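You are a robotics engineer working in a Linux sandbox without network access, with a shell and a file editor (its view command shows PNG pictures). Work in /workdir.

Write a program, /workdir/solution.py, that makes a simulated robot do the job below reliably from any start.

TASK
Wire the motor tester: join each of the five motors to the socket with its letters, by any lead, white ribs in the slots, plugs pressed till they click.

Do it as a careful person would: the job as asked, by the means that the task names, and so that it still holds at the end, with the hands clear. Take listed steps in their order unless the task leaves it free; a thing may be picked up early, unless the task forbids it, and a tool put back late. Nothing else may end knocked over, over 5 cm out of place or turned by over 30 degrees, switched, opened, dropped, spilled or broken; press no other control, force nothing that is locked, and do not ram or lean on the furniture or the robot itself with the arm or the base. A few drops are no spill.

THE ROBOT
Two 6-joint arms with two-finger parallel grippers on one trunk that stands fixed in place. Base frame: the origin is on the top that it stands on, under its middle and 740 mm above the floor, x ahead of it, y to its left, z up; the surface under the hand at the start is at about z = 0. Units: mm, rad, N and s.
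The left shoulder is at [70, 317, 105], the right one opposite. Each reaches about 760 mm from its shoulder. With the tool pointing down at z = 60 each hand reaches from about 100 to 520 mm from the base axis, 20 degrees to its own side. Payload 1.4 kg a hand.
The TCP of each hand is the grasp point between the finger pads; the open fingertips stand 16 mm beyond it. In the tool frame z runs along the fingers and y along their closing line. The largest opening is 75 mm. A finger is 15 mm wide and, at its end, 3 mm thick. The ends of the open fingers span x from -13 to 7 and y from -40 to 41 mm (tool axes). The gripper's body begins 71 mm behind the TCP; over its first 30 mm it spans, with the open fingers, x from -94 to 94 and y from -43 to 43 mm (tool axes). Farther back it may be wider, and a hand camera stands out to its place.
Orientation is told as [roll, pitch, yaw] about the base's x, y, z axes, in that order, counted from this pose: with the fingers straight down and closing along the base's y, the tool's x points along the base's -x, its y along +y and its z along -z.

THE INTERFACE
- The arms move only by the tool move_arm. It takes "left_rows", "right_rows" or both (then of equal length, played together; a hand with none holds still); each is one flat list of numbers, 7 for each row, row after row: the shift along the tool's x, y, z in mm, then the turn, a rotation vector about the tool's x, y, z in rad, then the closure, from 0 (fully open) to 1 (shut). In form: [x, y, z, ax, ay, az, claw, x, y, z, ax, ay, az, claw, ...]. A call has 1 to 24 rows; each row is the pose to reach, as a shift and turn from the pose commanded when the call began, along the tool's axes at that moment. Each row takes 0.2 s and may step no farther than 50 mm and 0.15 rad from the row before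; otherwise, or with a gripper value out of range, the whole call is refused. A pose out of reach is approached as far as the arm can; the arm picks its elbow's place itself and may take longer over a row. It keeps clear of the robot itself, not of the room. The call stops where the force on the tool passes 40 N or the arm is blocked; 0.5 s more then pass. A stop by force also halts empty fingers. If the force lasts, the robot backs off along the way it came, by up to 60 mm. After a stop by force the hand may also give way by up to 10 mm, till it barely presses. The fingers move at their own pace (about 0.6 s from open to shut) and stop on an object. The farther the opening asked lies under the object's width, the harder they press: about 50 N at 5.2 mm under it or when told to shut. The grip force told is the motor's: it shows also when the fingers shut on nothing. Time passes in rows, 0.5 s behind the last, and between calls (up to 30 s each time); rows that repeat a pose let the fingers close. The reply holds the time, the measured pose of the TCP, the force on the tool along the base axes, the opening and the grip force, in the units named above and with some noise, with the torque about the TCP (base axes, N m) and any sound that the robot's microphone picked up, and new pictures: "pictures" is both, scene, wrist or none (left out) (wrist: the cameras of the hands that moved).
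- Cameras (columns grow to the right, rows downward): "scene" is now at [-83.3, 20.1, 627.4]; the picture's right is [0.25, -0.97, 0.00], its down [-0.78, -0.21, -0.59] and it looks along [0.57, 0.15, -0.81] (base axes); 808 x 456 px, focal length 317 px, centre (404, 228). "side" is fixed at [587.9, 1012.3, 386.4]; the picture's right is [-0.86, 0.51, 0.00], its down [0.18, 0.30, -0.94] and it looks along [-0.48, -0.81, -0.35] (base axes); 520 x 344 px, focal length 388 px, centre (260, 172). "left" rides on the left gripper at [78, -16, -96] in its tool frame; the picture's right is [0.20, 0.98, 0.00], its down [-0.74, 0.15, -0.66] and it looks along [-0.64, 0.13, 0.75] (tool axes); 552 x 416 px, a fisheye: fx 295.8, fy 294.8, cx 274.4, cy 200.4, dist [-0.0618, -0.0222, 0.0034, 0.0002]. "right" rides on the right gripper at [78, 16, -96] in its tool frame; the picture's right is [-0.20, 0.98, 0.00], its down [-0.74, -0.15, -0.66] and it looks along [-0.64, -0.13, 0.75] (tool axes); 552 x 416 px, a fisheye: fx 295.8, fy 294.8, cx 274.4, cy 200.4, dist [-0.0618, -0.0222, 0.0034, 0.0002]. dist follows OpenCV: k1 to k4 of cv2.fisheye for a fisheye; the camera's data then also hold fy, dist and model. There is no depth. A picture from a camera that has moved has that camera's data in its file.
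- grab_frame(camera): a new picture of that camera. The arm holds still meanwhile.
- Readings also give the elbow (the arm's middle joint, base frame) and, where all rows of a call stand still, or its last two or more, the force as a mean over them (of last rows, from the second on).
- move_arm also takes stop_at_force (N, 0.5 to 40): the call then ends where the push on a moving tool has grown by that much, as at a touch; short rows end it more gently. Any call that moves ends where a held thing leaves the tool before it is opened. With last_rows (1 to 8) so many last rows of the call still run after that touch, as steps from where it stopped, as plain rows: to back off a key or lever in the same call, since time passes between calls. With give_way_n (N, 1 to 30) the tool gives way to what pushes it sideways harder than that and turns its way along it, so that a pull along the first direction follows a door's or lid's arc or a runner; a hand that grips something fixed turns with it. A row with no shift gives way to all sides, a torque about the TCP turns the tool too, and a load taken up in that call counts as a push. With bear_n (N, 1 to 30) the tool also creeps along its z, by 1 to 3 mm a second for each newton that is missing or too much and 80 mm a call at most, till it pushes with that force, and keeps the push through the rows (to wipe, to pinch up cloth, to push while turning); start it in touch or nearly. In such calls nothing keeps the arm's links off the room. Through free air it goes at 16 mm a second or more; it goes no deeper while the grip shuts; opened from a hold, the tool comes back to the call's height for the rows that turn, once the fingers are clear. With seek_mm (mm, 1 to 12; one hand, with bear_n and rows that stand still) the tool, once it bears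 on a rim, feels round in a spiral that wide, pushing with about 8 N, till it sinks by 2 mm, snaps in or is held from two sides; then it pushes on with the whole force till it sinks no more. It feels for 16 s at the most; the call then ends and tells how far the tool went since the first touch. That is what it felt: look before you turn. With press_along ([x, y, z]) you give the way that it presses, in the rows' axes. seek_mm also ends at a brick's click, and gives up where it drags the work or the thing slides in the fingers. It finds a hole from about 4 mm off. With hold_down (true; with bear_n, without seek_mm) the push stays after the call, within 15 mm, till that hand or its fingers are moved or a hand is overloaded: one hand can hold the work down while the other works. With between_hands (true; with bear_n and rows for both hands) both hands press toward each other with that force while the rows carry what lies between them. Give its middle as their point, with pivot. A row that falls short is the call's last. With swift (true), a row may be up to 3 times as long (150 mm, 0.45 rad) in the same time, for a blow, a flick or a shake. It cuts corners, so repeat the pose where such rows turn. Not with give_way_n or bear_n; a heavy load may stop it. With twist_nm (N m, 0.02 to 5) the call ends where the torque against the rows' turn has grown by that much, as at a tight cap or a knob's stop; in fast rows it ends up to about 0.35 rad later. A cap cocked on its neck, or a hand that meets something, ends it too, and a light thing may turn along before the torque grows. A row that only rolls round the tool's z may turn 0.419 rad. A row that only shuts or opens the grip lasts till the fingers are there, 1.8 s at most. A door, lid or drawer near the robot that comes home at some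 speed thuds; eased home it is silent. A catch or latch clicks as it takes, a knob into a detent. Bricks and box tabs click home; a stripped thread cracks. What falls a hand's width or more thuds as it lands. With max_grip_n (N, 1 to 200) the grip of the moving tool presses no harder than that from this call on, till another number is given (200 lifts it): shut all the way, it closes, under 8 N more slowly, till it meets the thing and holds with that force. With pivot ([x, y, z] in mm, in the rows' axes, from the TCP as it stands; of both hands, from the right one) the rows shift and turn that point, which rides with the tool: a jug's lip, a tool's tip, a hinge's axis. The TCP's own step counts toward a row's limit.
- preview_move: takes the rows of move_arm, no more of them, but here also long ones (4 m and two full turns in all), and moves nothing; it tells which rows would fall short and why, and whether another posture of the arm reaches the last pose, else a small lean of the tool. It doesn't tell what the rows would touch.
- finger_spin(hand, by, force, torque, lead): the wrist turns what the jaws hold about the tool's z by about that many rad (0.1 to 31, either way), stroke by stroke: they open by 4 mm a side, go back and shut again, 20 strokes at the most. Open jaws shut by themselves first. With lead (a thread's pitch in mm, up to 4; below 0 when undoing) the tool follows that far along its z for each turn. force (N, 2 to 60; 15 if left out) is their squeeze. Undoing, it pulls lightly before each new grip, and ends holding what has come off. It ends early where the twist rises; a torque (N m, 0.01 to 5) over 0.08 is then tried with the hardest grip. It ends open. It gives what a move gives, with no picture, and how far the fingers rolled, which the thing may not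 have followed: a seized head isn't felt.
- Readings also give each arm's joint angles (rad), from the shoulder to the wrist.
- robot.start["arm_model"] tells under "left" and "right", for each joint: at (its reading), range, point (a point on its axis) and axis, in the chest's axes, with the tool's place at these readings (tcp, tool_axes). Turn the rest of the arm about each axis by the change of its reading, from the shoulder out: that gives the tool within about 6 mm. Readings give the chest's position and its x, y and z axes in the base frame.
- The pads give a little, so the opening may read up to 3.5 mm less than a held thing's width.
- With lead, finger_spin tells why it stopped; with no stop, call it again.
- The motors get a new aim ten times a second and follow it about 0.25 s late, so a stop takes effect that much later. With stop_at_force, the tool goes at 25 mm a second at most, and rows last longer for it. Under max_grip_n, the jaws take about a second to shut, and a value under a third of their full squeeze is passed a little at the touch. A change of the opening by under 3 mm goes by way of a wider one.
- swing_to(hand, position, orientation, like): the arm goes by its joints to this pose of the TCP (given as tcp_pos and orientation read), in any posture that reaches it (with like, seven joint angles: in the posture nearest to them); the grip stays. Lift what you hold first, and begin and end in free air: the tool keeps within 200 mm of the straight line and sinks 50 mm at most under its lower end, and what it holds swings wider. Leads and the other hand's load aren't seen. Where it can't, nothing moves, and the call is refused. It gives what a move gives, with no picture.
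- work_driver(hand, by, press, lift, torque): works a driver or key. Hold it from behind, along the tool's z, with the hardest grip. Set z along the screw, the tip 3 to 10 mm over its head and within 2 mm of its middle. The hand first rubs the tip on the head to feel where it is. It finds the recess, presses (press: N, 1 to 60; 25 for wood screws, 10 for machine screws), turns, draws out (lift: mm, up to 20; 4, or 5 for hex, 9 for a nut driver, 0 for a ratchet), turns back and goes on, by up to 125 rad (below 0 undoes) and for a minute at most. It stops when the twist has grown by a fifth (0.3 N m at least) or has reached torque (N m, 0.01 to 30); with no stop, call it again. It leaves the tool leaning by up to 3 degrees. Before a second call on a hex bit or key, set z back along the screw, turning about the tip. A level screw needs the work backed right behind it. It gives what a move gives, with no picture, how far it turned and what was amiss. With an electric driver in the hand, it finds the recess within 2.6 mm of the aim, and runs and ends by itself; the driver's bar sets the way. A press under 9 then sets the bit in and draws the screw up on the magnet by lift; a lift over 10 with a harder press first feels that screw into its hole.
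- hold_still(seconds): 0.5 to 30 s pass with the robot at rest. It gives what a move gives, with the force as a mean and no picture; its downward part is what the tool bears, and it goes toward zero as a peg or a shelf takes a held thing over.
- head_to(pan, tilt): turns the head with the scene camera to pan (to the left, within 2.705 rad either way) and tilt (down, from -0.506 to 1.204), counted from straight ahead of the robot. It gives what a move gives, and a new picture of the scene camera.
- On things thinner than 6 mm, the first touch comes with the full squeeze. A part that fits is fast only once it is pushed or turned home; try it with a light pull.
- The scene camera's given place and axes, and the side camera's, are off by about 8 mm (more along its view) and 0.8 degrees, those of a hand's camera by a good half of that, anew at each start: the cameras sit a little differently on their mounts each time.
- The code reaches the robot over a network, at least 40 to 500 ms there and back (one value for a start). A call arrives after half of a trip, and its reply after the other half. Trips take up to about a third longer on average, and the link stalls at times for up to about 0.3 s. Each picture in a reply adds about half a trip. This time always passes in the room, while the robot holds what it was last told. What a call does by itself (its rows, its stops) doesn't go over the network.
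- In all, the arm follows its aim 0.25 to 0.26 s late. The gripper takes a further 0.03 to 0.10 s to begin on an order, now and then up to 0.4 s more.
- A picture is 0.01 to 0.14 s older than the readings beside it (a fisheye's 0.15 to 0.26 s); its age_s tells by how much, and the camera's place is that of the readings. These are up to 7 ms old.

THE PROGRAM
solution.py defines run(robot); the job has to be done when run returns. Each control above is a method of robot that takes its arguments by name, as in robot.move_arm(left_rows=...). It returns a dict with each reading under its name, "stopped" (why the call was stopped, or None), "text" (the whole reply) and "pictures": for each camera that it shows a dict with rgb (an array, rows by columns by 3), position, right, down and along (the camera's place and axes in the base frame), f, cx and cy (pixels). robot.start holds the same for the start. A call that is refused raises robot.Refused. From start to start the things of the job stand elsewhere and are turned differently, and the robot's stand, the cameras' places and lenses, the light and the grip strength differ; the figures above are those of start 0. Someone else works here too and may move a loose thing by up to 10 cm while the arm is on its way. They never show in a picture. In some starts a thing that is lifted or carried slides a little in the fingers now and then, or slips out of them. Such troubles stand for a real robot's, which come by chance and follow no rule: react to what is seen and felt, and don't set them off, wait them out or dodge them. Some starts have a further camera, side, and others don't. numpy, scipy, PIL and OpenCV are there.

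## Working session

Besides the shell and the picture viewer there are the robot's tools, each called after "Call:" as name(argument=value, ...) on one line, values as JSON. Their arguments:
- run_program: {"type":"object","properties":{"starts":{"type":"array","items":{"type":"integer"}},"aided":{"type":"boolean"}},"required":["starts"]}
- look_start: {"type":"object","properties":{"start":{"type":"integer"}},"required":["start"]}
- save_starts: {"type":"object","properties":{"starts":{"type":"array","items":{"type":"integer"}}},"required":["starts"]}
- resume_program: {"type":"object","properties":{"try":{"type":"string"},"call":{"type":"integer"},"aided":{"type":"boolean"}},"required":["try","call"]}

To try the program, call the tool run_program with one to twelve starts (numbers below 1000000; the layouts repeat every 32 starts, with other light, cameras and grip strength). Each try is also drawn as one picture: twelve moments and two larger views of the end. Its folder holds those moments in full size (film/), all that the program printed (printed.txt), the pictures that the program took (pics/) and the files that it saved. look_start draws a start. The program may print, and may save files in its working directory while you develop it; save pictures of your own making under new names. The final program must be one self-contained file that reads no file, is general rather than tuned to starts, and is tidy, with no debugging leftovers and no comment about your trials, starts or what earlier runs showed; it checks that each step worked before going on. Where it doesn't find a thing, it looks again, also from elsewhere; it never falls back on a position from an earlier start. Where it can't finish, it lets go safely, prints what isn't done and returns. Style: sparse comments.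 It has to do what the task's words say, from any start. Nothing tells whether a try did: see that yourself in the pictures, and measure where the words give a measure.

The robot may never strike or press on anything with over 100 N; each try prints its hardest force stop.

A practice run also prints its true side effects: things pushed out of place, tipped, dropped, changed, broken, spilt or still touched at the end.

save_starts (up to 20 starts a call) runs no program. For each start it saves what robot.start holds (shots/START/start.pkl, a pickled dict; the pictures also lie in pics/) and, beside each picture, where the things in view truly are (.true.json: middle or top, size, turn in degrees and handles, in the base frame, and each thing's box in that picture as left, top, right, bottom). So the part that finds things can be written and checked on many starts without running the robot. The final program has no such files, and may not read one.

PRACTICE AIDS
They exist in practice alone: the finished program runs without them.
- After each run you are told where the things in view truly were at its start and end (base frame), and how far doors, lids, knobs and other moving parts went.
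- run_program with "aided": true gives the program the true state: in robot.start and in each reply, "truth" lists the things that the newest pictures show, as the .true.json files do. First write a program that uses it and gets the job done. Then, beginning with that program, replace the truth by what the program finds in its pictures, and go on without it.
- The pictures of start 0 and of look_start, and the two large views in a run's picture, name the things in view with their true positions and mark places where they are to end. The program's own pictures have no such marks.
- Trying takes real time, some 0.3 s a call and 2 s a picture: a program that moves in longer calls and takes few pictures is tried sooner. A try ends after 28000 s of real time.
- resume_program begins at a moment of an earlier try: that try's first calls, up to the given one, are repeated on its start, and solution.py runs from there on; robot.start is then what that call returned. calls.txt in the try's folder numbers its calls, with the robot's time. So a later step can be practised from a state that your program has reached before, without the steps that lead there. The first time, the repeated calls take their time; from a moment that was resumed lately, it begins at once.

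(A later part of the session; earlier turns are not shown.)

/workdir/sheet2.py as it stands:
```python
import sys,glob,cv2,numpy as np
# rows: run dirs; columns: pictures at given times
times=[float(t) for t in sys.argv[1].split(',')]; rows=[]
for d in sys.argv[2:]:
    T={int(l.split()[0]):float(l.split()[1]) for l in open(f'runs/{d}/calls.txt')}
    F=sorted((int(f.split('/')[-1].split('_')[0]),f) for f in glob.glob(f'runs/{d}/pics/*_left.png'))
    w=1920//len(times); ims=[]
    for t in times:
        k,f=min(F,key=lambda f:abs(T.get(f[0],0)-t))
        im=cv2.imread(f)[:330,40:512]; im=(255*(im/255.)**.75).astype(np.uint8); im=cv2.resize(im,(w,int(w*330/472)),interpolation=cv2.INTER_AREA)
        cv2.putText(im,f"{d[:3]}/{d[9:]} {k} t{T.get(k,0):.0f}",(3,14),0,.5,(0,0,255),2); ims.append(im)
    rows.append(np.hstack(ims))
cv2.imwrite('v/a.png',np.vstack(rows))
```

Call:
run_program(starts=[103,39,110,46,40,48,60,92,52,58,35,76], aided=true)

```text
start 103: the program ran to its end; ended at 157 s after 51 calls; force stops 0; side effects: none; picture: runs/043_start103/film.png
truly, at the start (base frame, mm): red-plugged lead middle [91.0, 650.0, 3.0]; red lead plug middle [125.0, 548.0, 6.0], turned 30.0 degrees; red lead plug middle [163.0, 570.0, 6.0], turned 30.0 degrees; blue-plugged lead middle [250.0, 677.0, 5.0]; blue lead plug middle [219.0, 570.0, 6.0], turned -6.0 degrees; blue lead plug middle [251.0, 576.0, 7.0], turned -16.0 degrees; green-plugged lead middle [274.0, 681.0, 4.0]; green lead plug middle [309.0, 580.0, 6.0], turned 30.0 degrees; green lead plug middle [348.0, 601.0, 6.0], turned 33.0 degrees; yellow-plugged lead middle [175.0, -31.0, 3.0]; yellow lead plug middle [114.0, 59.0, 6.0], turned -158.0 degrees; yellow lead plug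 middle [155.0, 76.0, 6.0], turned -158.0 degrees; orange-plugged lead middle [321.0, -24.0, 3.0]; orange lead plug middle [349.0, 81.0, 6.0], turned 153.0 degrees; orange lead plug middle [388.0, 61.0, 6.0], turned 153.0 degrees; wiring chart middle [517.0, 393.0, 133.0], turned -82.0 degrees
truly, at the end (base frame, mm): red-plugged lead middle [91.0, 650.0, 3.0]; red lead plug middle [125.0, 548.0, 6.0], turned 30.0 degrees; red lead plug middle [163.0, 570.0, 6.0], turned 30.0 degrees; blue-plugged lead middle [330.0, 504.0, 66.0]; blue lead plug middle [286.0, 642.0, 14.0], turned 16.0 degrees; blue lead plug middle [302.0, 460.0, 69.0], turned -90.0 degrees; green-plugged lead middle [270.0, 672.0, 13.0]; green lead plug middle [307.0, 572.0, 8.0], turned -71.0 degrees; green lead plug middle [354.0, 606.0, 8.0], turned 25.0 degrees; yellow-plugged lead middle [175.0, -31.0, 3.0]; yellow lead plug middle [114.0, 59.0, 6.0], turned -158.0 degrees; yellow lead plug middle [155.0, 76.0, 6.0], turned -158.0 degrees; orange-plugged lead middle [321.0, -24.0, 3.0]; orange lead plug middle [349.0, 81.0, 6.0], turned 153.0 degrees; orange lead plug middle [388.0, 61.0, 6.0], turned 153.0 degrees; ring gear middle [240.0, -215.0, 14.0], turned -90.0 degrees
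seated 1 t 156.2

start 39: the program ran to its end; ended at 215 s after 81 calls; force stops 0; side effects: rig green lead is still touched; picture: runs/043_start39/film.png
truly, at the start (base frame, mm): red-plugged lead middle [91.0, 650.0, 3.0]; red lead plug middle [125.0, 548.0, 6.0], turned 30.0 degrees; red lead plug middle [163.0, 570.0, 6.0], turned 30.0 degrees; blue-plugged lead middle [250.0, 677.0, 5.0]; blue lead plug middle [219.0, 570.0, 6.0], turned -6.0 degrees; blue lead plug middle [251.0, 576.0, 7.0], turned -16.0 degrees; green-plugged lead middle [274.0, 681.0, 4.0]; green lead plug middle [309.0, 580.0, 6.0], turned 30.0 degrees; green lead plug middle [348.0, 601.0, 6.0], turned 33.0 degrees; yellow-plugged lead middle [175.0, -31.0, 3.0]; yellow lead plug middle [114.0, 59.0, 6.0], turned -158.0 degrees; yellow lead plug middle [155.0, 76.0, 6.0], turned -158.0 degrees; orange-plugged lead middle [321.0, -24.0, 3.0]; orange lead plug middle [349.0, 81.0, 6.0], turned 153.0 degrees; orange lead plug middle [388.0, 61.0, 6.0], turned 153.0 degrees; wiring chart middle [517.0, 393.0, 133.0], turned -82.0 degrees
truly, at the end (base frame, mm): red-plugged lead middle [91.0, 650.0, 3.0]; red lead plug middle [125.0, 548.0, 6.0], turned 30.0 degrees; red lead plug middle [163.0, 570.0, 6.0], turned 30.0 degrees; blue-plugged lead middle [247.0, 285.0, 78.0]; blue lead plug middle [193.0, 370.0, 49.0], turned -90.0 degrees; blue lead plug middle [302.0, 250.0, 70.0], turned -90.0 degrees; green-plugged lead middle [159.0, 391.0, 60.0]; green lead plug middle [258.0, 380.0, 21.0], turned 164.0 degrees; green lead plug middle [231.0, 473.0, 19.0], turned 163.0 degrees; yellow-plugged lead middle [175.0, -31.0, 3.0]; yellow lead plug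 middle [114.0, 59.0, 6.0], turned -158.0 degrees; yellow lead plug middle [155.0, 76.0, 6.0], turned -158.0 degrees; orange-plugged lead middle [321.0, -24.0, 3.0]; orange lead plug middle [349.0, 81.0, 6.0], turned 153.0 degrees; orange lead plug middle [388.0, 61.0, 6.0], turned 153.0 degrees; ring gear middle [240.0, -215.0, 14.0], turned -90.0 degrees
seated 2 t 214.1

start 110: the program ran to its end; ended at 203 s after 73 calls; force stops 0; side effects: none; picture: runs/043_start110/film.png
truly, at the start (base frame, mm): red-plugged lead middle [111.0, 543.0, 3.0]; red lead plug middle [41.0, 461.0, 6.0], turned -28.0 degrees; red lead plug middle [80.0, 440.0, 6.0], turned -28.0 degrees; blue-plugged lead middle [256.0, 550.0, 4.0]; blue lead plug middle [219.0, 445.0, 6.0], turned -11.0 degrees; blue lead plug middle [249.0, 450.0, 6.0], turned -18.0 degrees; green-plugged lead middle [314.0, 546.0, 4.0]; green lead plug middle [306.0, 442.0, 6.0], turned 9.0 degrees; green lead plug middle [348.0, 441.0, 6.0], turned 9.0 degrees; yellow-plugged lead middle [143.0, -159.0, 3.0]; yellow lead plug middle [122.0, -53.0, 6.0], turned 180.0 degrees; yellow lead plug middle [166.0, -53.0, 6.0], turned 180.0 degrees; orange-plugged lead middle [388.0, -98.0, 3.0]; orange lead plug middle [325.0, -11.0, 6.0], turned -156.0 degrees; orange lead plug middle [365.0, 7.0, 6.0], turned -156.0 degrees; ring gear middle [240.0, -315.0, 14.0], turned -90.0 degrees
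truly, at the end (base frame, mm): red-plugged lead middle [111.0, 543.0, 3.0]; red lead plug middle [41.0, 461.0, 6.0], turned -28.0 degrees; red lead plug middle [80.0, 440.0, 6.0], turned -28.0 degrees; blue-plugged lead middle [274.0, 228.0, 77.0]; blue lead plug middle [192.0, 270.0, 48.0], turned -90.0 degrees; blue lead plug middle [302.0, 150.0, 69.0], turned -90.0 degrees; green-plugged lead middle [410.0, 519.0, 5.0]; green lead plug middle [343.0, 433.0, 6.0], turned 138.0 degrees; green lead plug middle [367.0, 434.0, 8.0], turned 169.0 degrees; yellow-plugged lead middle [143.0, -159.0, 3.0]; yellow lead plug middle [122.0, -53.0, 6.0], turned 180.0 degrees; yellow lead plug middle [166.0, -53.0, 6.0], turned 180.0 degrees; orange-plugged lead middle [388.0, -98.0, 3.0]; orange lead plug middle [325.0, -11.0, 6.0], turned -156.0 degrees; orange lead plug middle [365.0, 7.0, 6.0], turned -156.0 degrees; ring gear middle [240.0, -315.0, 14.0], turned -90.0 degrees
seated 2 t 202.7

start 46: the program ran to its end; ended at 151 s after 54 calls; force stops 0; side effects: none; picture: runs/043_start46/film.png
truly, at the start (base frame, mm): red-plugged lead middle [111.0, 543.0, 3.0]; red lead plug middle [41.0, 461.0, 6.0], turned -28.0 degrees; red lead plug middle [80.0, 440.0, 6.0], turned -28.0 degrees; blue-plugged lead middle [256.0, 550.0, 4.0]; blue lead plug middle [219.0, 445.0, 6.0], turned -11.0 degrees; blue lead plug middle [249.0, 450.0, 6.0], turned -18.0 degrees; green-plugged lead middle [314.0, 546.0, 4.0]; green lead plug middle [306.0, 442.0, 6.0], turned 9.0 degrees; green lead plug middle [348.0, 441.0, 6.0], turned 9.0 degrees; yellow-plugged lead middle [143.0, -159.0, 3.0]; yellow lead plug middle [122.0, -53.0, 6.0],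 turned 180.0 degrees; yellow lead plug middle [166.0, -53.0, 6.0], turned 180.0 degrees; orange-plugged lead middle [388.0, -98.0, 3.0]; orange lead plug middle [325.0, -11.0, 6.0], turned -156.0 degrees; orange lead plug middle [365.0, 7.0, 6.0], turned -156.0 degrees; ring gear middle [240.0, -315.0, 14.0], turned -90.0 degrees
truly, at the end (base frame, mm): red-plugged lead middle [111.0, 543.0, 3.0]; red lead plug middle [41.0, 461.0, 6.0], turned -28.0 degrees; red lead plug middle [80.0, 440.0, 6.0], turned -28.0 degrees; blue-plugged lead middle [313.0, 393.0, 43.0]; blue lead plug middle [192.0, 482.0, 9.0], turned 148.0 degrees; blue lead plug middle [302.0, 360.0, 69.0], turned -89.0 degrees; green-plugged lead middle [397.0, 529.0, 5.0]; green lead plug middle [340.0, 436.0, 6.0], turned 143.0 degrees; green lead plug middle [364.0, 438.0, 8.0], turned 175.0 degrees; yellow-plugged lead middle [143.0, -159.0, 3.0]; yellow lead plug middle [122.0, -53.0, 6.0], turned 180.0 degrees; yellow lead plug middle [166.0, -53.0, 6.0], turned 180.0 degrees; orange-plugged lead middle [388.0, -98.0, 3.0]; orange lead plug middle [325.0, -11.0, 6.0], turned -156.0 degrees; orange lead plug middle [365.0, 7.0, 6.0], turned -156.0 degrees; ring gear middle [240.0, -315.0, 14.0], turned -90.0 degrees
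seated 1 t 150.2

start 40: the program ran to its end; ended at 464 s after 165 calls; force stops 0; side effects: none; picture: runs/043_start40/film.png
truly, at the start (base frame, mm): red-plugged lead middle [156.0, 587.0, 3.0]; red lead plug middle [138.0, 480.0, 6.0], turned 2.0 degrees; red lead plug middle [182.0, 482.0, 6.0], turned 2.0 degrees; blue-plugged lead middle [333.0, 633.0, 4.0]; blue lead plug middle [278.0, 539.0, 6.0], turned -17.0 degrees; blue lead plug middle [320.0, 526.0, 6.0], turned -18.0 degrees; green-plugged lead middle [379.0, 616.0, 4.0]; green lead plug middle [373.0, 510.0, 6.0], turned 8.0 degrees; green lead plug middle [416.0, 512.0, 6.0], turned 10.0 degrees; yellow-plugged lead middle [120.0, 39.0, 3.0]; yellow lead plug middle [73.0, 136.0, 6.0], turned -166.0 degrees; yellow lead plug middle [116.0, 147.0, 6.0], turned -166.0 degrees; orange-plugged lead middle [330.0, -71.0, 3.0]; orange lead plug middle [309.0, 35.0, 6.0], turned 180.0 degrees; orange lead plug middle [353.0, 34.0, 6.0], turned 180.0 degrees; ring gear middle [290.0, -265.0, 14.0], turned -90.0 degrees
truly, at the end (base frame, mm): red-plugged lead middle [156.0, 587.0, 3.0]; red lead plug middle [138.0, 480.0, 6.0], turned 2.0 degrees; red lead plug middle [182.0, 482.0, 6.0], turned 2.0 degrees; blue-plugged lead middle [287.0, 463.0, 38.0]; blue lead plug middle [234.0, 502.0, 7.0], turned 6.0 degrees; blue lead plug middle [352.0, 410.0, 69.0], turned -90.0 degrees; green-plugged lead middle [409.0, 602.0, 4.0]; green lead plug middle [412.0, 495.0, 6.0], turned 174.0 degrees; green lead plug middle [433.0, 504.0, 8.0], turned -154.0 degrees; yellow-plugged lead middle [120.0, 39.0, 3.0]; yellow lead plug middle [73.0, 136.0, 6.0], turned -166.0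 degrees; yellow lead plug middle [116.0, 147.0, 6.0], turned -166.0 degrees; orange-plugged lead middle [330.0, -71.0, 3.0]; orange lead plug middle [309.0, 35.0, 6.0], turned 180.0 degrees; orange lead plug middle [353.0, 34.0, 6.0], turned 180.0 degrees; ring gear middle [290.0, -265.0, 14.0], turned -90.0 degrees
seated 1 t 462.1

start 48: the program ran to its end; ended at 178 s after 70 calls; force stops 0; side effects: none; picture: runs/043_start48/film.png
truly, at the start (base frame, mm): red-plugged lead middle [194.0, 589.0, 3.0]; red lead plug middle [182.0, 482.0, 6.0], turned 5.0 degrees; red lead plug middle [225.0, 486.0, 6.0], turned 5.0 degrees; blue-plugged lead middle [327.0, 604.0, 4.0]; blue lead plug middle [276.0, 508.0, 6.0], turned -13.0 degrees; blue lead plug middle [320.0, 496.0, 6.0], turned -18.0 degrees; green-plugged lead middle [349.0, 617.0, 5.0]; green lead plug middle [364.0, 506.0, 7.0], turned 19.0 degrees; green lead plug middle [413.0, 531.0, 6.0], turned 21.0 degrees; yellow-plugged lead middle [182.0, 42.0, 3.0]; yellow lead plug middle [104.0, 114.0, 6.0], turned -141.0 degrees; yellow lead plug middle [138.0, 142.0, 6.0], turned -141.0 degrees; orange-plugged lead middle [301.0, -79.0, 3.0]; orange lead plug middle [281.0, 27.0, 6.0], turned 179.0 degrees; orange lead plug middle [325.0, 26.0, 6.0], turned 179.0 degrees; ring gear middle [290.0, -265.0, 14.0], turned -90.0 degrees
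truly, at the end (base frame, mm): red-plugged lead middle [194.0, 589.0, 3.0]; red lead plug middle [182.0, 482.0, 6.0], turned 5.0 degrees; red lead plug middle [225.0, 486.0, 6.0], turned 4.0 degrees; blue-plugged lead middle [348.0, 477.0, 38.0]; blue lead plug middle [221.0, 529.0, 15.0], turned -72.0 degrees; blue lead plug middle [352.0, 410.0, 69.0], turned -89.0 degrees; green-plugged lead middle [431.0, 656.0, 19.0]; green lead plug middle [406.0, 559.0, 9.0], turned 75.0 degrees; green lead plug middle [439.0, 545.0, 8.0], turned 109.0 degrees; yellow-plugged lead middle [182.0, 42.0, 3.0]; yellow lead plug middle [104.0, 114.0, 6.0], turned -141.0 degrees; yellow lead plug middle [138.0, 142.0, 6.0], turned -141.0 degrees; orange-plugged lead middle [301.0, -79.0, 3.0]; orange lead plug middle [281.0, 27.0, 6.0], turned 179.0 degrees; orange lead plug middle [325.0, 26.0, 6.0], turned 179.0 degrees; ring gear middle [290.0, -265.0, 14.0], turned -90.0 degrees
seated 1 t 177.7

start 60: the program ran to its end; ended at 237 s after 97 calls; force stops 0; side effects: none; picture: runs/043_start60/film.png
truly, at the start (base frame, mm): red-plugged lead middle [116.0, 571.0, 3.0]; red lead plug middle [122.0, 464.0, 6.0], turned 15.0 degrees; red lead plug middle [164.0, 475.0, 6.0], turned 15.0 degrees; blue-plugged lead middle [293.0, 550.0, 4.0]; blue lead plug middle [262.0, 446.0, 6.0], turned -5.0 degrees; blue lead plug middle [306.0, 442.0, 6.0], turned -3.0 degrees; green-plugged lead middle [346.0, 581.0, 4.0]; green lead plug middle [369.0, 477.0, 6.0], turned 25.0 degrees; green lead plug middle [411.0, 492.0, 6.0], turned 24.0 degrees; yellow-plugged lead middle [137.0, -112.0, 3.0]; yellow lead plug middle [102.0, -10.0, 6.0], turned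 -173.0 degrees; yellow lead plug middle [146.0, -4.0, 6.0], turned -173.0 degrees; orange-plugged lead middle [223.0, -120.0, 3.0]; orange lead plug middle [257.0, -17.0, 6.0], turned 150.0 degrees; orange lead plug middle [295.0, -39.0, 6.0], turned 150.0 degrees; ring gear middle [290.0, -315.0, 14.0], turned -90.0 degrees
truly, at the end (base frame, mm): red-plugged lead middle [116.0, 571.0, 3.0]; red lead plug middle [122.0, 464.0, 6.0], turned 15.0 degrees; red lead plug middle [164.0, 475.0, 6.0], turned 15.0 degrees; blue-plugged lead middle [277.0, 354.0, 39.0]; blue lead plug middle [242.0, 270.0, 48.0], turned -90.0 degrees; blue lead plug middle [258.0, 435.0, 9.0], turned -97.0 degrees; green-plugged lead middle [348.0, 482.0, 4.0]; green lead plug middle [436.0, 430.0, 6.0], turned -129.0 degrees; green lead plug middle [451.0, 464.0, 7.0], turned -92.0 degrees; yellow-plugged lead middle [137.0, -112.0, 3.0]; yellow lead plug middle [102.0, -10.0, 6.0], turned -173.0 degrees; yellow lead plug middle [146.0, -4.0, 6.0], turned -173.0 degrees; orange-plugged lead middle [223.0, -120.0, 3.0]; orange lead plug middle [257.0, -17.0, 6.0], turned 150.0 degrees; orange lead plug middle [295.0, -39.0, 6.0], turned 150.0 degrees; ring gear middle [290.0, -315.0, 14.0], turned -90.0 degrees
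seated 1 t 236.7

start 92: the program ran to its end; ended at 156 s after 52 calls; force stops 0; side effects: none; picture: runs/043_start92/film.png
truly, at the start (base frame, mm): red-plugged lead middle [116.0, 571.0, 3.0]; red lead plug middle [122.0, 464.0, 6.0], turned 15.0 degrees; red lead plug middle [164.0, 475.0, 6.0], turned 15.0 degrees; blue-plugged lead middle [293.0, 550.0, 4.0]; blue lead plug middle [262.0, 446.0, 6.0], turned -5.0 degrees; blue lead plug middle [306.0, 442.0, 6.0], turned -3.0 degrees; green-plugged lead middle [346.0, 581.0, 4.0]; green lead plug middle [369.0, 477.0, 6.0], turned 25.0 degrees; green lead plug middle [411.0, 492.0, 6.0], turned 24.0 degrees; yellow-plugged lead middle [137.0, -112.0, 3.0]; yellow lead plug middle [102.0, -10.0, 6.0], turned -173.0 degrees; yellow lead plug middle [146.0, -4.0, 6.0], turned -173.0 degrees; orange-plugged lead middle [223.0, -120.0, 3.0]; orange lead plug middle [257.0, -17.0, 6.0], turned 150.0 degrees; orange lead plug middle [295.0, -39.0, 6.0], turned 150.0 degrees; ring gear middle [290.0, -315.0, 14.0], turned -90.0 degrees
truly, at the end (base frame, mm): red-plugged lead middle [116.0, 571.0, 3.0]; red lead plug middle [122.0, 464.0, 6.0], turned 15.0 degrees; red lead plug middle [164.0, 475.0, 6.0], turned 15.0 degrees; blue-plugged lead middle [386.0, 381.0, 44.0]; blue lead plug middle [353.0, 360.0, 70.0], turned -90.0 degrees; blue lead plug middle [273.0, 459.0, 8.0], turned -39.0 degrees; green-plugged lead middle [389.0, 607.0, 17.0]; green lead plug middle [497.0, 575.0, 8.0], turned 156.0 degrees; green lead plug middle [420.0, 500.0, 8.0], turned -137.0 degrees; yellow-plugged lead middle [137.0, -112.0, 3.0]; yellow lead plug middle [102.0, -10.0, 6.0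], turned -173.0 degrees; yellow lead plug middle [146.0, -4.0, 6.0], turned -173.0 degrees; orange-plugged lead middle [223.0, -120.0, 3.0]; orange lead plug middle [257.0, -17.0, 6.0], turned 150.0 degrees; orange lead plug middle [295.0, -39.0, 6.0], turned 150.0 degrees; ring gear middle [290.0, -315.0, 14.0], turned -90.0 degrees
seated 1 t 154.2

start 52: the program ran to its end; ended at 208 s after 81 calls; force stops 0; side effects: none; picture: runs/043_start52/film.png
truly, at the start (base frame, mm): red-plugged lead middle [129.0, 609.0, 3.0]; red lead plug middle [174.0, 511.0, 6.0], turned 36.0 degrees; red lead plug middle [209.0, 537.0, 6.0], turned 36.0 degrees; blue-plugged lead middle [254.0, 648.0, 4.0]; blue lead plug middle [269.0, 543.0, 6.0], turned 22.0 degrees; blue lead plug middle [317.0, 557.0, 7.0], turned 23.0 degrees; green-plugged lead middle [315.0, 594.0, 3.0]; green lead plug middle [288.0, 494.0, 6.0], turned 4.0 degrees; green lead plug middle [333.0, 483.0, 6.0], turned -3.0 degrees; yellow-plugged lead middle [114.0, -6.0, 3.0]; yellow lead plug middle [80.0, 97.0, 6.0], turned -174.0 degrees; yellow lead plug middle [124.0, 102.0, 6.0], turned -174.0 degrees; orange-plugged lead middle [196.0, -53.0, 3.0]; orange lead plug middle [244.0, 44.0, 6.0], turned 142.0 degrees; orange lead plug middle [279.0, 17.0, 6.0], turned 142.0 degrees; ring gear middle [290.0, -265.0, 14.0], turned -90.0 degrees
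truly, at the end (base frame, mm): red-plugged lead middle [129.0, 609.0, 3.0]; red lead plug middle [174.0, 511.0, 6.0], turned 36.0 degrees; red lead plug middle [209.0, 537.0, 6.0], turned 36.0 degrees; blue-plugged lead middle [276.0, 644.0, 3.0]; blue lead plug middle [269.0, 542.0, 6.0], turned 17.0 degrees; blue lead plug middle [334.0, 542.0, 6.0], turned 22.0 degrees; green-plugged lead middle [311.0, 269.0, 60.0]; green lead plug middle [242.0, 320.0, 48.0], turned -90.0 degrees; green lead plug middle [352.0, 200.0, 69.0], turned -90.0 degrees; yellow-plugged lead middle [114.0, -6.0, 3.0]; yellow lead plug middle [80.0, 97.0, 6.0], turned -174.0 degrees; yellow lead plug middle [124.0, 102.0, 6.0], turned -174.0 degrees; orange-plugged lead middle [196.0, -53.0, 3.0]; orange lead plug middle [244.0, 44.0, 6.0], turned 142.0 degrees; orange lead plug middle [279.0, 17.0, 6.0], turned 142.0 degrees; ring gear middle [290.0, -265.0, 14.0], turned -90.0 degrees
seated 2 t 207.5

start 58: the program ran to its end; ended at 172 s after 56 calls; force stops 0; side effects: none; picture: runs/043_start58/film.png
truly, at the start (base frame, mm): red-plugged lead middle [218.0, 611.0, 4.0]; red lead plug middle [192.0, 507.0, 6.0], turned -3.0 degrees; red lead plug middle [236.0, 503.0, 6.0], turned -2.0 degrees; blue-plugged lead middle [249.0, 546.0, 3.0]; blue lead plug middle [206.0, 449.0, 6.0], turned -11.0 degrees; blue lead plug middle [248.0, 436.0, 6.0], turned -12.0 degrees; green-plugged lead middle [397.0, 599.0, 3.0]; green lead plug middle [354.0, 500.0, 6.0], turned -12.0 degrees; green lead plug middle [397.0, 491.0, 6.0], turned -12.0 degrees; yellow-plugged lead middle [169.0, 18.0, 4.0]; yellow lead plug middle [100.0, 100.0, 6.0], turned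 -150.0 degrees; yellow lead plug middle [139.0, 122.0, 6.0], turned -150.0 degrees; orange-plugged lead middle [248.0, -99.0, 3.0]; orange lead plug middle [228.0, 7.0, 6.0], turned 179.0 degrees; orange lead plug middle [272.0, 7.0, 6.0], turned 179.0 degrees; ring gear middle [290.0, -315.0, 14.0], turned -90.0 degrees
truly, at the end (base frame, mm): red-plugged lead middle [258.0, 595.0, 3.0]; red lead plug middle [192.0, 506.0, 6.0], turned -20.0 degrees; red lead plug middle [249.0, 486.0, 6.0], turned -20.0 degrees; blue-plugged lead middle [361.0, 390.0, 43.0]; blue lead plug middle [234.0, 466.0, 9.0], turned 153.0 degrees; blue lead plug middle [352.0, 360.0, 69.0], turned -89.0 degrees; green-plugged lead middle [397.0, 599.0, 3.0]; green lead plug middle [354.0, 500.0, 6.0], turned -12.0 degrees; green lead plug middle [397.0, 491.0, 6.0], turned -12.0 degrees; yellow-plugged lead middle [169.0, 18.0, 4.0]; yellow lead plug middle [100.0, 100.0, 6.0], turned -150.0 degrees; yellow lead plug middle [139.0, 122.0, 6.0], turned -150.0 degrees; orange-plugged lead middle [248.0, -99.0, 3.0]; orange lead plug middle [228.0, 7.0, 6.0], turned 179.0 degrees; orange lead plug middle [272.0, 7.0, 6.0], turned 179.0 degrees; ring gear middle [290.0, -315.0, 14.0], turned -90.0 degrees
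seated 1 t 170.3

start 35: the program ran to its end; ended at 151 s after 57 calls; force stops 0; side effects: none; picture: runs/043_start35/film.png
truly, at the start (base frame, mm): red-plugged lead middle [138.0, 647.0, 3.0]; red lead plug middle [126.0, 540.0, 6.0], turned 6.0 degrees; red lead plug middle [170.0, 544.0, 6.0], turned 6.0 degrees; blue-plugged lead middle [167.0, 588.0, 12.0]; blue lead plug middle [127.0, 489.0, 6.0], turned -4.0 degrees; blue lead plug middle [171.0, 486.0, 6.0], turned -4.0 degrees; green-plugged lead middle [309.0, 613.0, 3.0]; green lead plug middle [339.0, 509.0, 6.0], turned 28.0 degrees; green lead plug middle [378.0, 529.0, 6.0], turned 28.0 degrees; yellow-plugged lead middle [68.0, -59.0, 3.0]; yellow lead plug middle [62.0, 49.0, 6.0], turned 172.0 degrees; yellow lead plug middle [105.0, 43.0, 6.0], turned 172.0 degrees; orange-plugged lead middle [386.0, -90.0, 3.0]; orange lead plug middle [317.0, -7.0, 6.0], turned -152.0 degrees; orange lead plug middle [356.0, 14.0, 6.0], turned -152.0 degrees; wiring chart middle [542.0, 284.0, 133.0], turned -94.0 degrees
truly, at the end (base frame, mm): red-plugged lead middle [138.0, 647.0, 3.0]; red lead plug middle [126.0, 540.0, 6.0], turned 6.0 degrees; red lead plug middle [170.0, 544.0, 6.0], turned 6.0 degrees; blue-plugged lead middle [366.0, 414.0, 57.0]; blue lead plug middle [292.0, 480.0, 8.0], turned 165.0 degrees; blue lead plug middle [303.0, 410.0, 70.0], turned -90.0 degrees; green-plugged lead middle [309.0, 613.0, 3.0]; green lead plug middle [339.0, 509.0, 6.0], turned 28.0 degrees; green lead plug middle [378.0, 529.0, 6.0], turned 28.0 degrees; yellow-plugged lead middle [68.0, -59.0, 3.0]; yellow lead plug middle [62.0, 49.0, 6.0], turned 172.0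 degrees; yellow lead plug middle [105.0, 43.0, 6.0], turned 172.0 degrees; orange-plugged lead middle [386.0, -90.0, 3.0]; orange lead plug middle [317.0, -7.0, 6.0], turned -152.0 degrees; orange lead plug middle [356.0, 14.0, 6.0], turned -152.0 degrees; ring gear middle [240.0, -265.0, 14.0], turned -90.0 degrees
seated 1 t 150.5

start 76: the program ran to its end; ended at 200 s after 77 calls; force stops 0; side effects: none; picture: runs/043_start76/film.png
truly, at the start (base frame, mm): red-plugged lead middle [115.0, 573.0, 3.0]; red lead plug middle [153.0, 472.0, 6.0], turned 32.0 degrees; red lead plug middle [190.0, 496.0, 6.0], turned 32.0 degrees; blue-plugged lead middle [229.0, 608.0, 3.0]; blue lead plug middle [241.0, 501.0, 6.0], turned 18.0 degrees; blue lead plug middle [283.0, 515.0, 6.0], turned 18.0 degrees; green-plugged lead middle [396.0, 633.0, 3.0]; green lead plug middle [360.0, 531.0, 6.0], turned -8.0 degrees; green lead plug middle [403.0, 524.0, 6.0], turned -8.0 degrees; yellow-plugged lead middle [193.0, -50.0, 3.0]; yellow lead plug middle [195.0, 58.0, 6.0], turned 167.0 degrees; yellow lead plug middle [238.0, 49.0, 6.0], turned 167.0 degrees; orange-plugged lead middle [276.0, -58.0, 3.0]; orange lead plug middle [288.0, 49.0, 6.0], turned 162.0 degrees; orange lead plug middle [329.0, 36.0, 6.0], turned 162.0 degrees; ring gear middle [290.0, -265.0, 14.0], turned -90.0 degrees
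truly, at the end (base frame, mm): red-plugged lead middle [115.0, 573.0, 3.0]; red lead plug middle [153.0, 472.0, 6.0], turned 32.0 degrees; red lead plug middle [190.0, 496.0, 6.0], turned 32.0 degrees; blue-plugged lead middle [304.0, 264.0, 64.0]; blue lead plug middle [242.0, 320.0, 48.0], turned -90.0 degrees; blue lead plug middle [353.0, 200.0, 70.0], turned -90.0 degrees; green-plugged lead middle [396.0, 633.0, 3.0]; green lead plug middle [360.0, 531.0, 6.0], turned -8.0 degrees; green lead plug middle [403.0, 524.0, 6.0], turned -8.0 degrees; yellow-plugged lead middle [193.0, -50.0, 3.0]; yellow lead plug middle [195.0, 58.0, 6.0], turned 167.0 degrees; yellow lead plug middle [238.0, 49.0, 6.0], turned 167.0 degrees; orange-plugged lead middle [276.0, -58.0, 3.0]; orange lead plug middle [288.0, 49.0, 6.0], turned 162.0 degrees; orange lead plug middle [329.0, 36.0, 6.0], turned 162.0 degrees; ring gear middle [290.0, -265.0, 14.0], turned -90.0 degrees
seated 2 t 199.4
```

```bash
cd /workdir && for s in 103 39 110 46 40 48 60 92 52 58 35 76; do echo "== $s: $(grep -E '!!|hoist|HEARD.*(thud|pop)' runs/043_start$s/log.txt | cut -c1-70 | tr '\n' ';')"; done; python3 sheet2.py 95,112,135,150,175,200 043_start103 043_start39 043_start110 043_start40 043_start48 043_start60 043_start92
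```

```text
== 103:   hoist [ 17. 360.   0.] [ 38.8 406.3 455. ];  !! no plug shows between the fingers;
== 39:   hoist [ 14.2 360.6   0. ] [ 40.3 415.  454.9];  HEARD thud call 26;  HEARD pop call 67;
== 110:   hoist [ 20.2 340.    0. ] [110.4 459.9 453. ];  HEARD pop call 59;
== 46:   hoist [ 14.4 340.    0. ] [ 94.1 450.3 426.6];  !! the plug lies badly;  HEARD pop call 38;
== 40:   hoist [ 28.4 370.1   0. ] [ 57.5 409.9 453.7];  !! the plug does not click;
== 48:   hoist [ 30. 340.   0.] [ 77.7 399.2 456.7];  !! out of reach;
== 60:   hoist [ -7.7 340.    0. ] [ 77.1 439.5 454.3];  !! the fingers closed to 3.5 mm;  HEARD pop call 71;  !! the plug does not click;
== 92:   HEARD thud call 15;  !! stopped in row 8 (left hand): the held thing left the tool; the c;  HEARD thud call 39;  hoist [-24.3 340.    0. ] [ 64.4 446.4 454.7];
== 52:   hoist [ 16.7 340.    0. ] [ 56.5 383.6 457.7];  HEARD pop call 67;
== 58:   hoist [-47.2 340.    0. ] [ 48.6 471.  453.7];  !! the plug lies badly;  HEARD pop call 41;
== 35:   hoist [-86.8 340.    0. ] [-38.2 492.3 459. ];  !! stopped in row 4 (left hand): the held thing left the tool; the c;
== 76:   hoist [-77.  340.6   0. ] [-25.3 439.  454. ];  HEARD pop call 62;
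```

View /workdir/v/a.png

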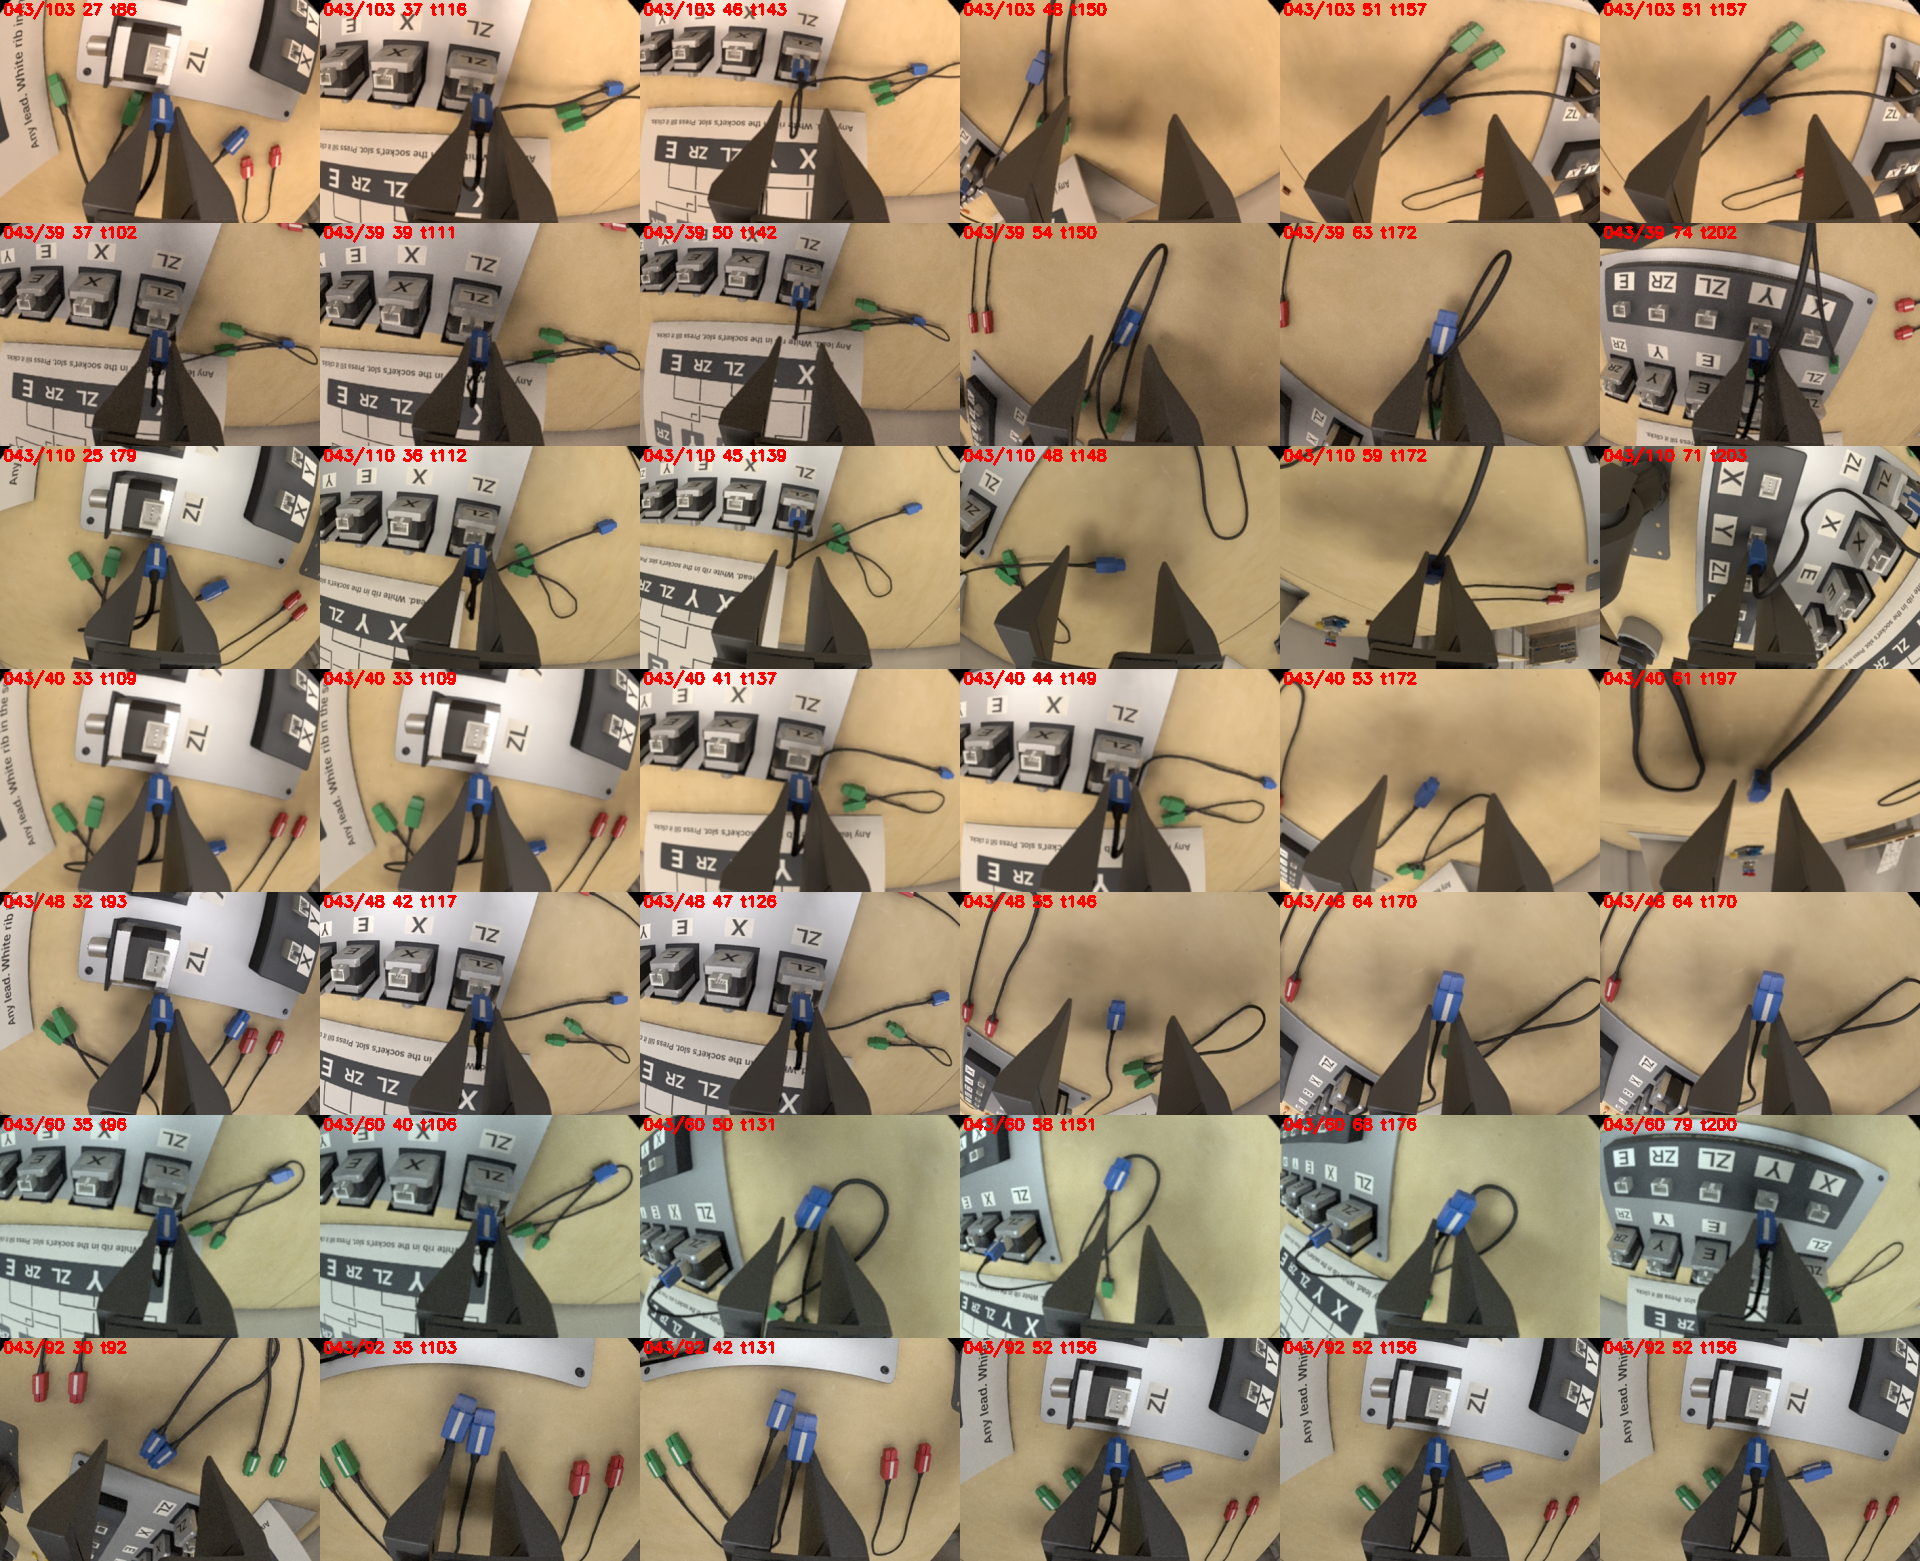

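```bash
cd /workdir && cp -r src src_043 && rm -r src && cp -r src_042 src && cp solution_042.py solution.py && cmp solution.py runs/042_start129/solution.py && echo "identical to the tested file"; python3 -c "import solution; print(solution.run)"; grep -nE "dbg|snap\(|truth|open\(|pickle|imwrite|imread" solution.py; grep -c "held thing left" runs/042_start*/printed.txt | grep -v ":0"
```

```text
identical to the tested file
<function run at 0x7f2c79499940>
runs/042_start103/printed.txt:3
runs/042_start105/printed.txt:2
```

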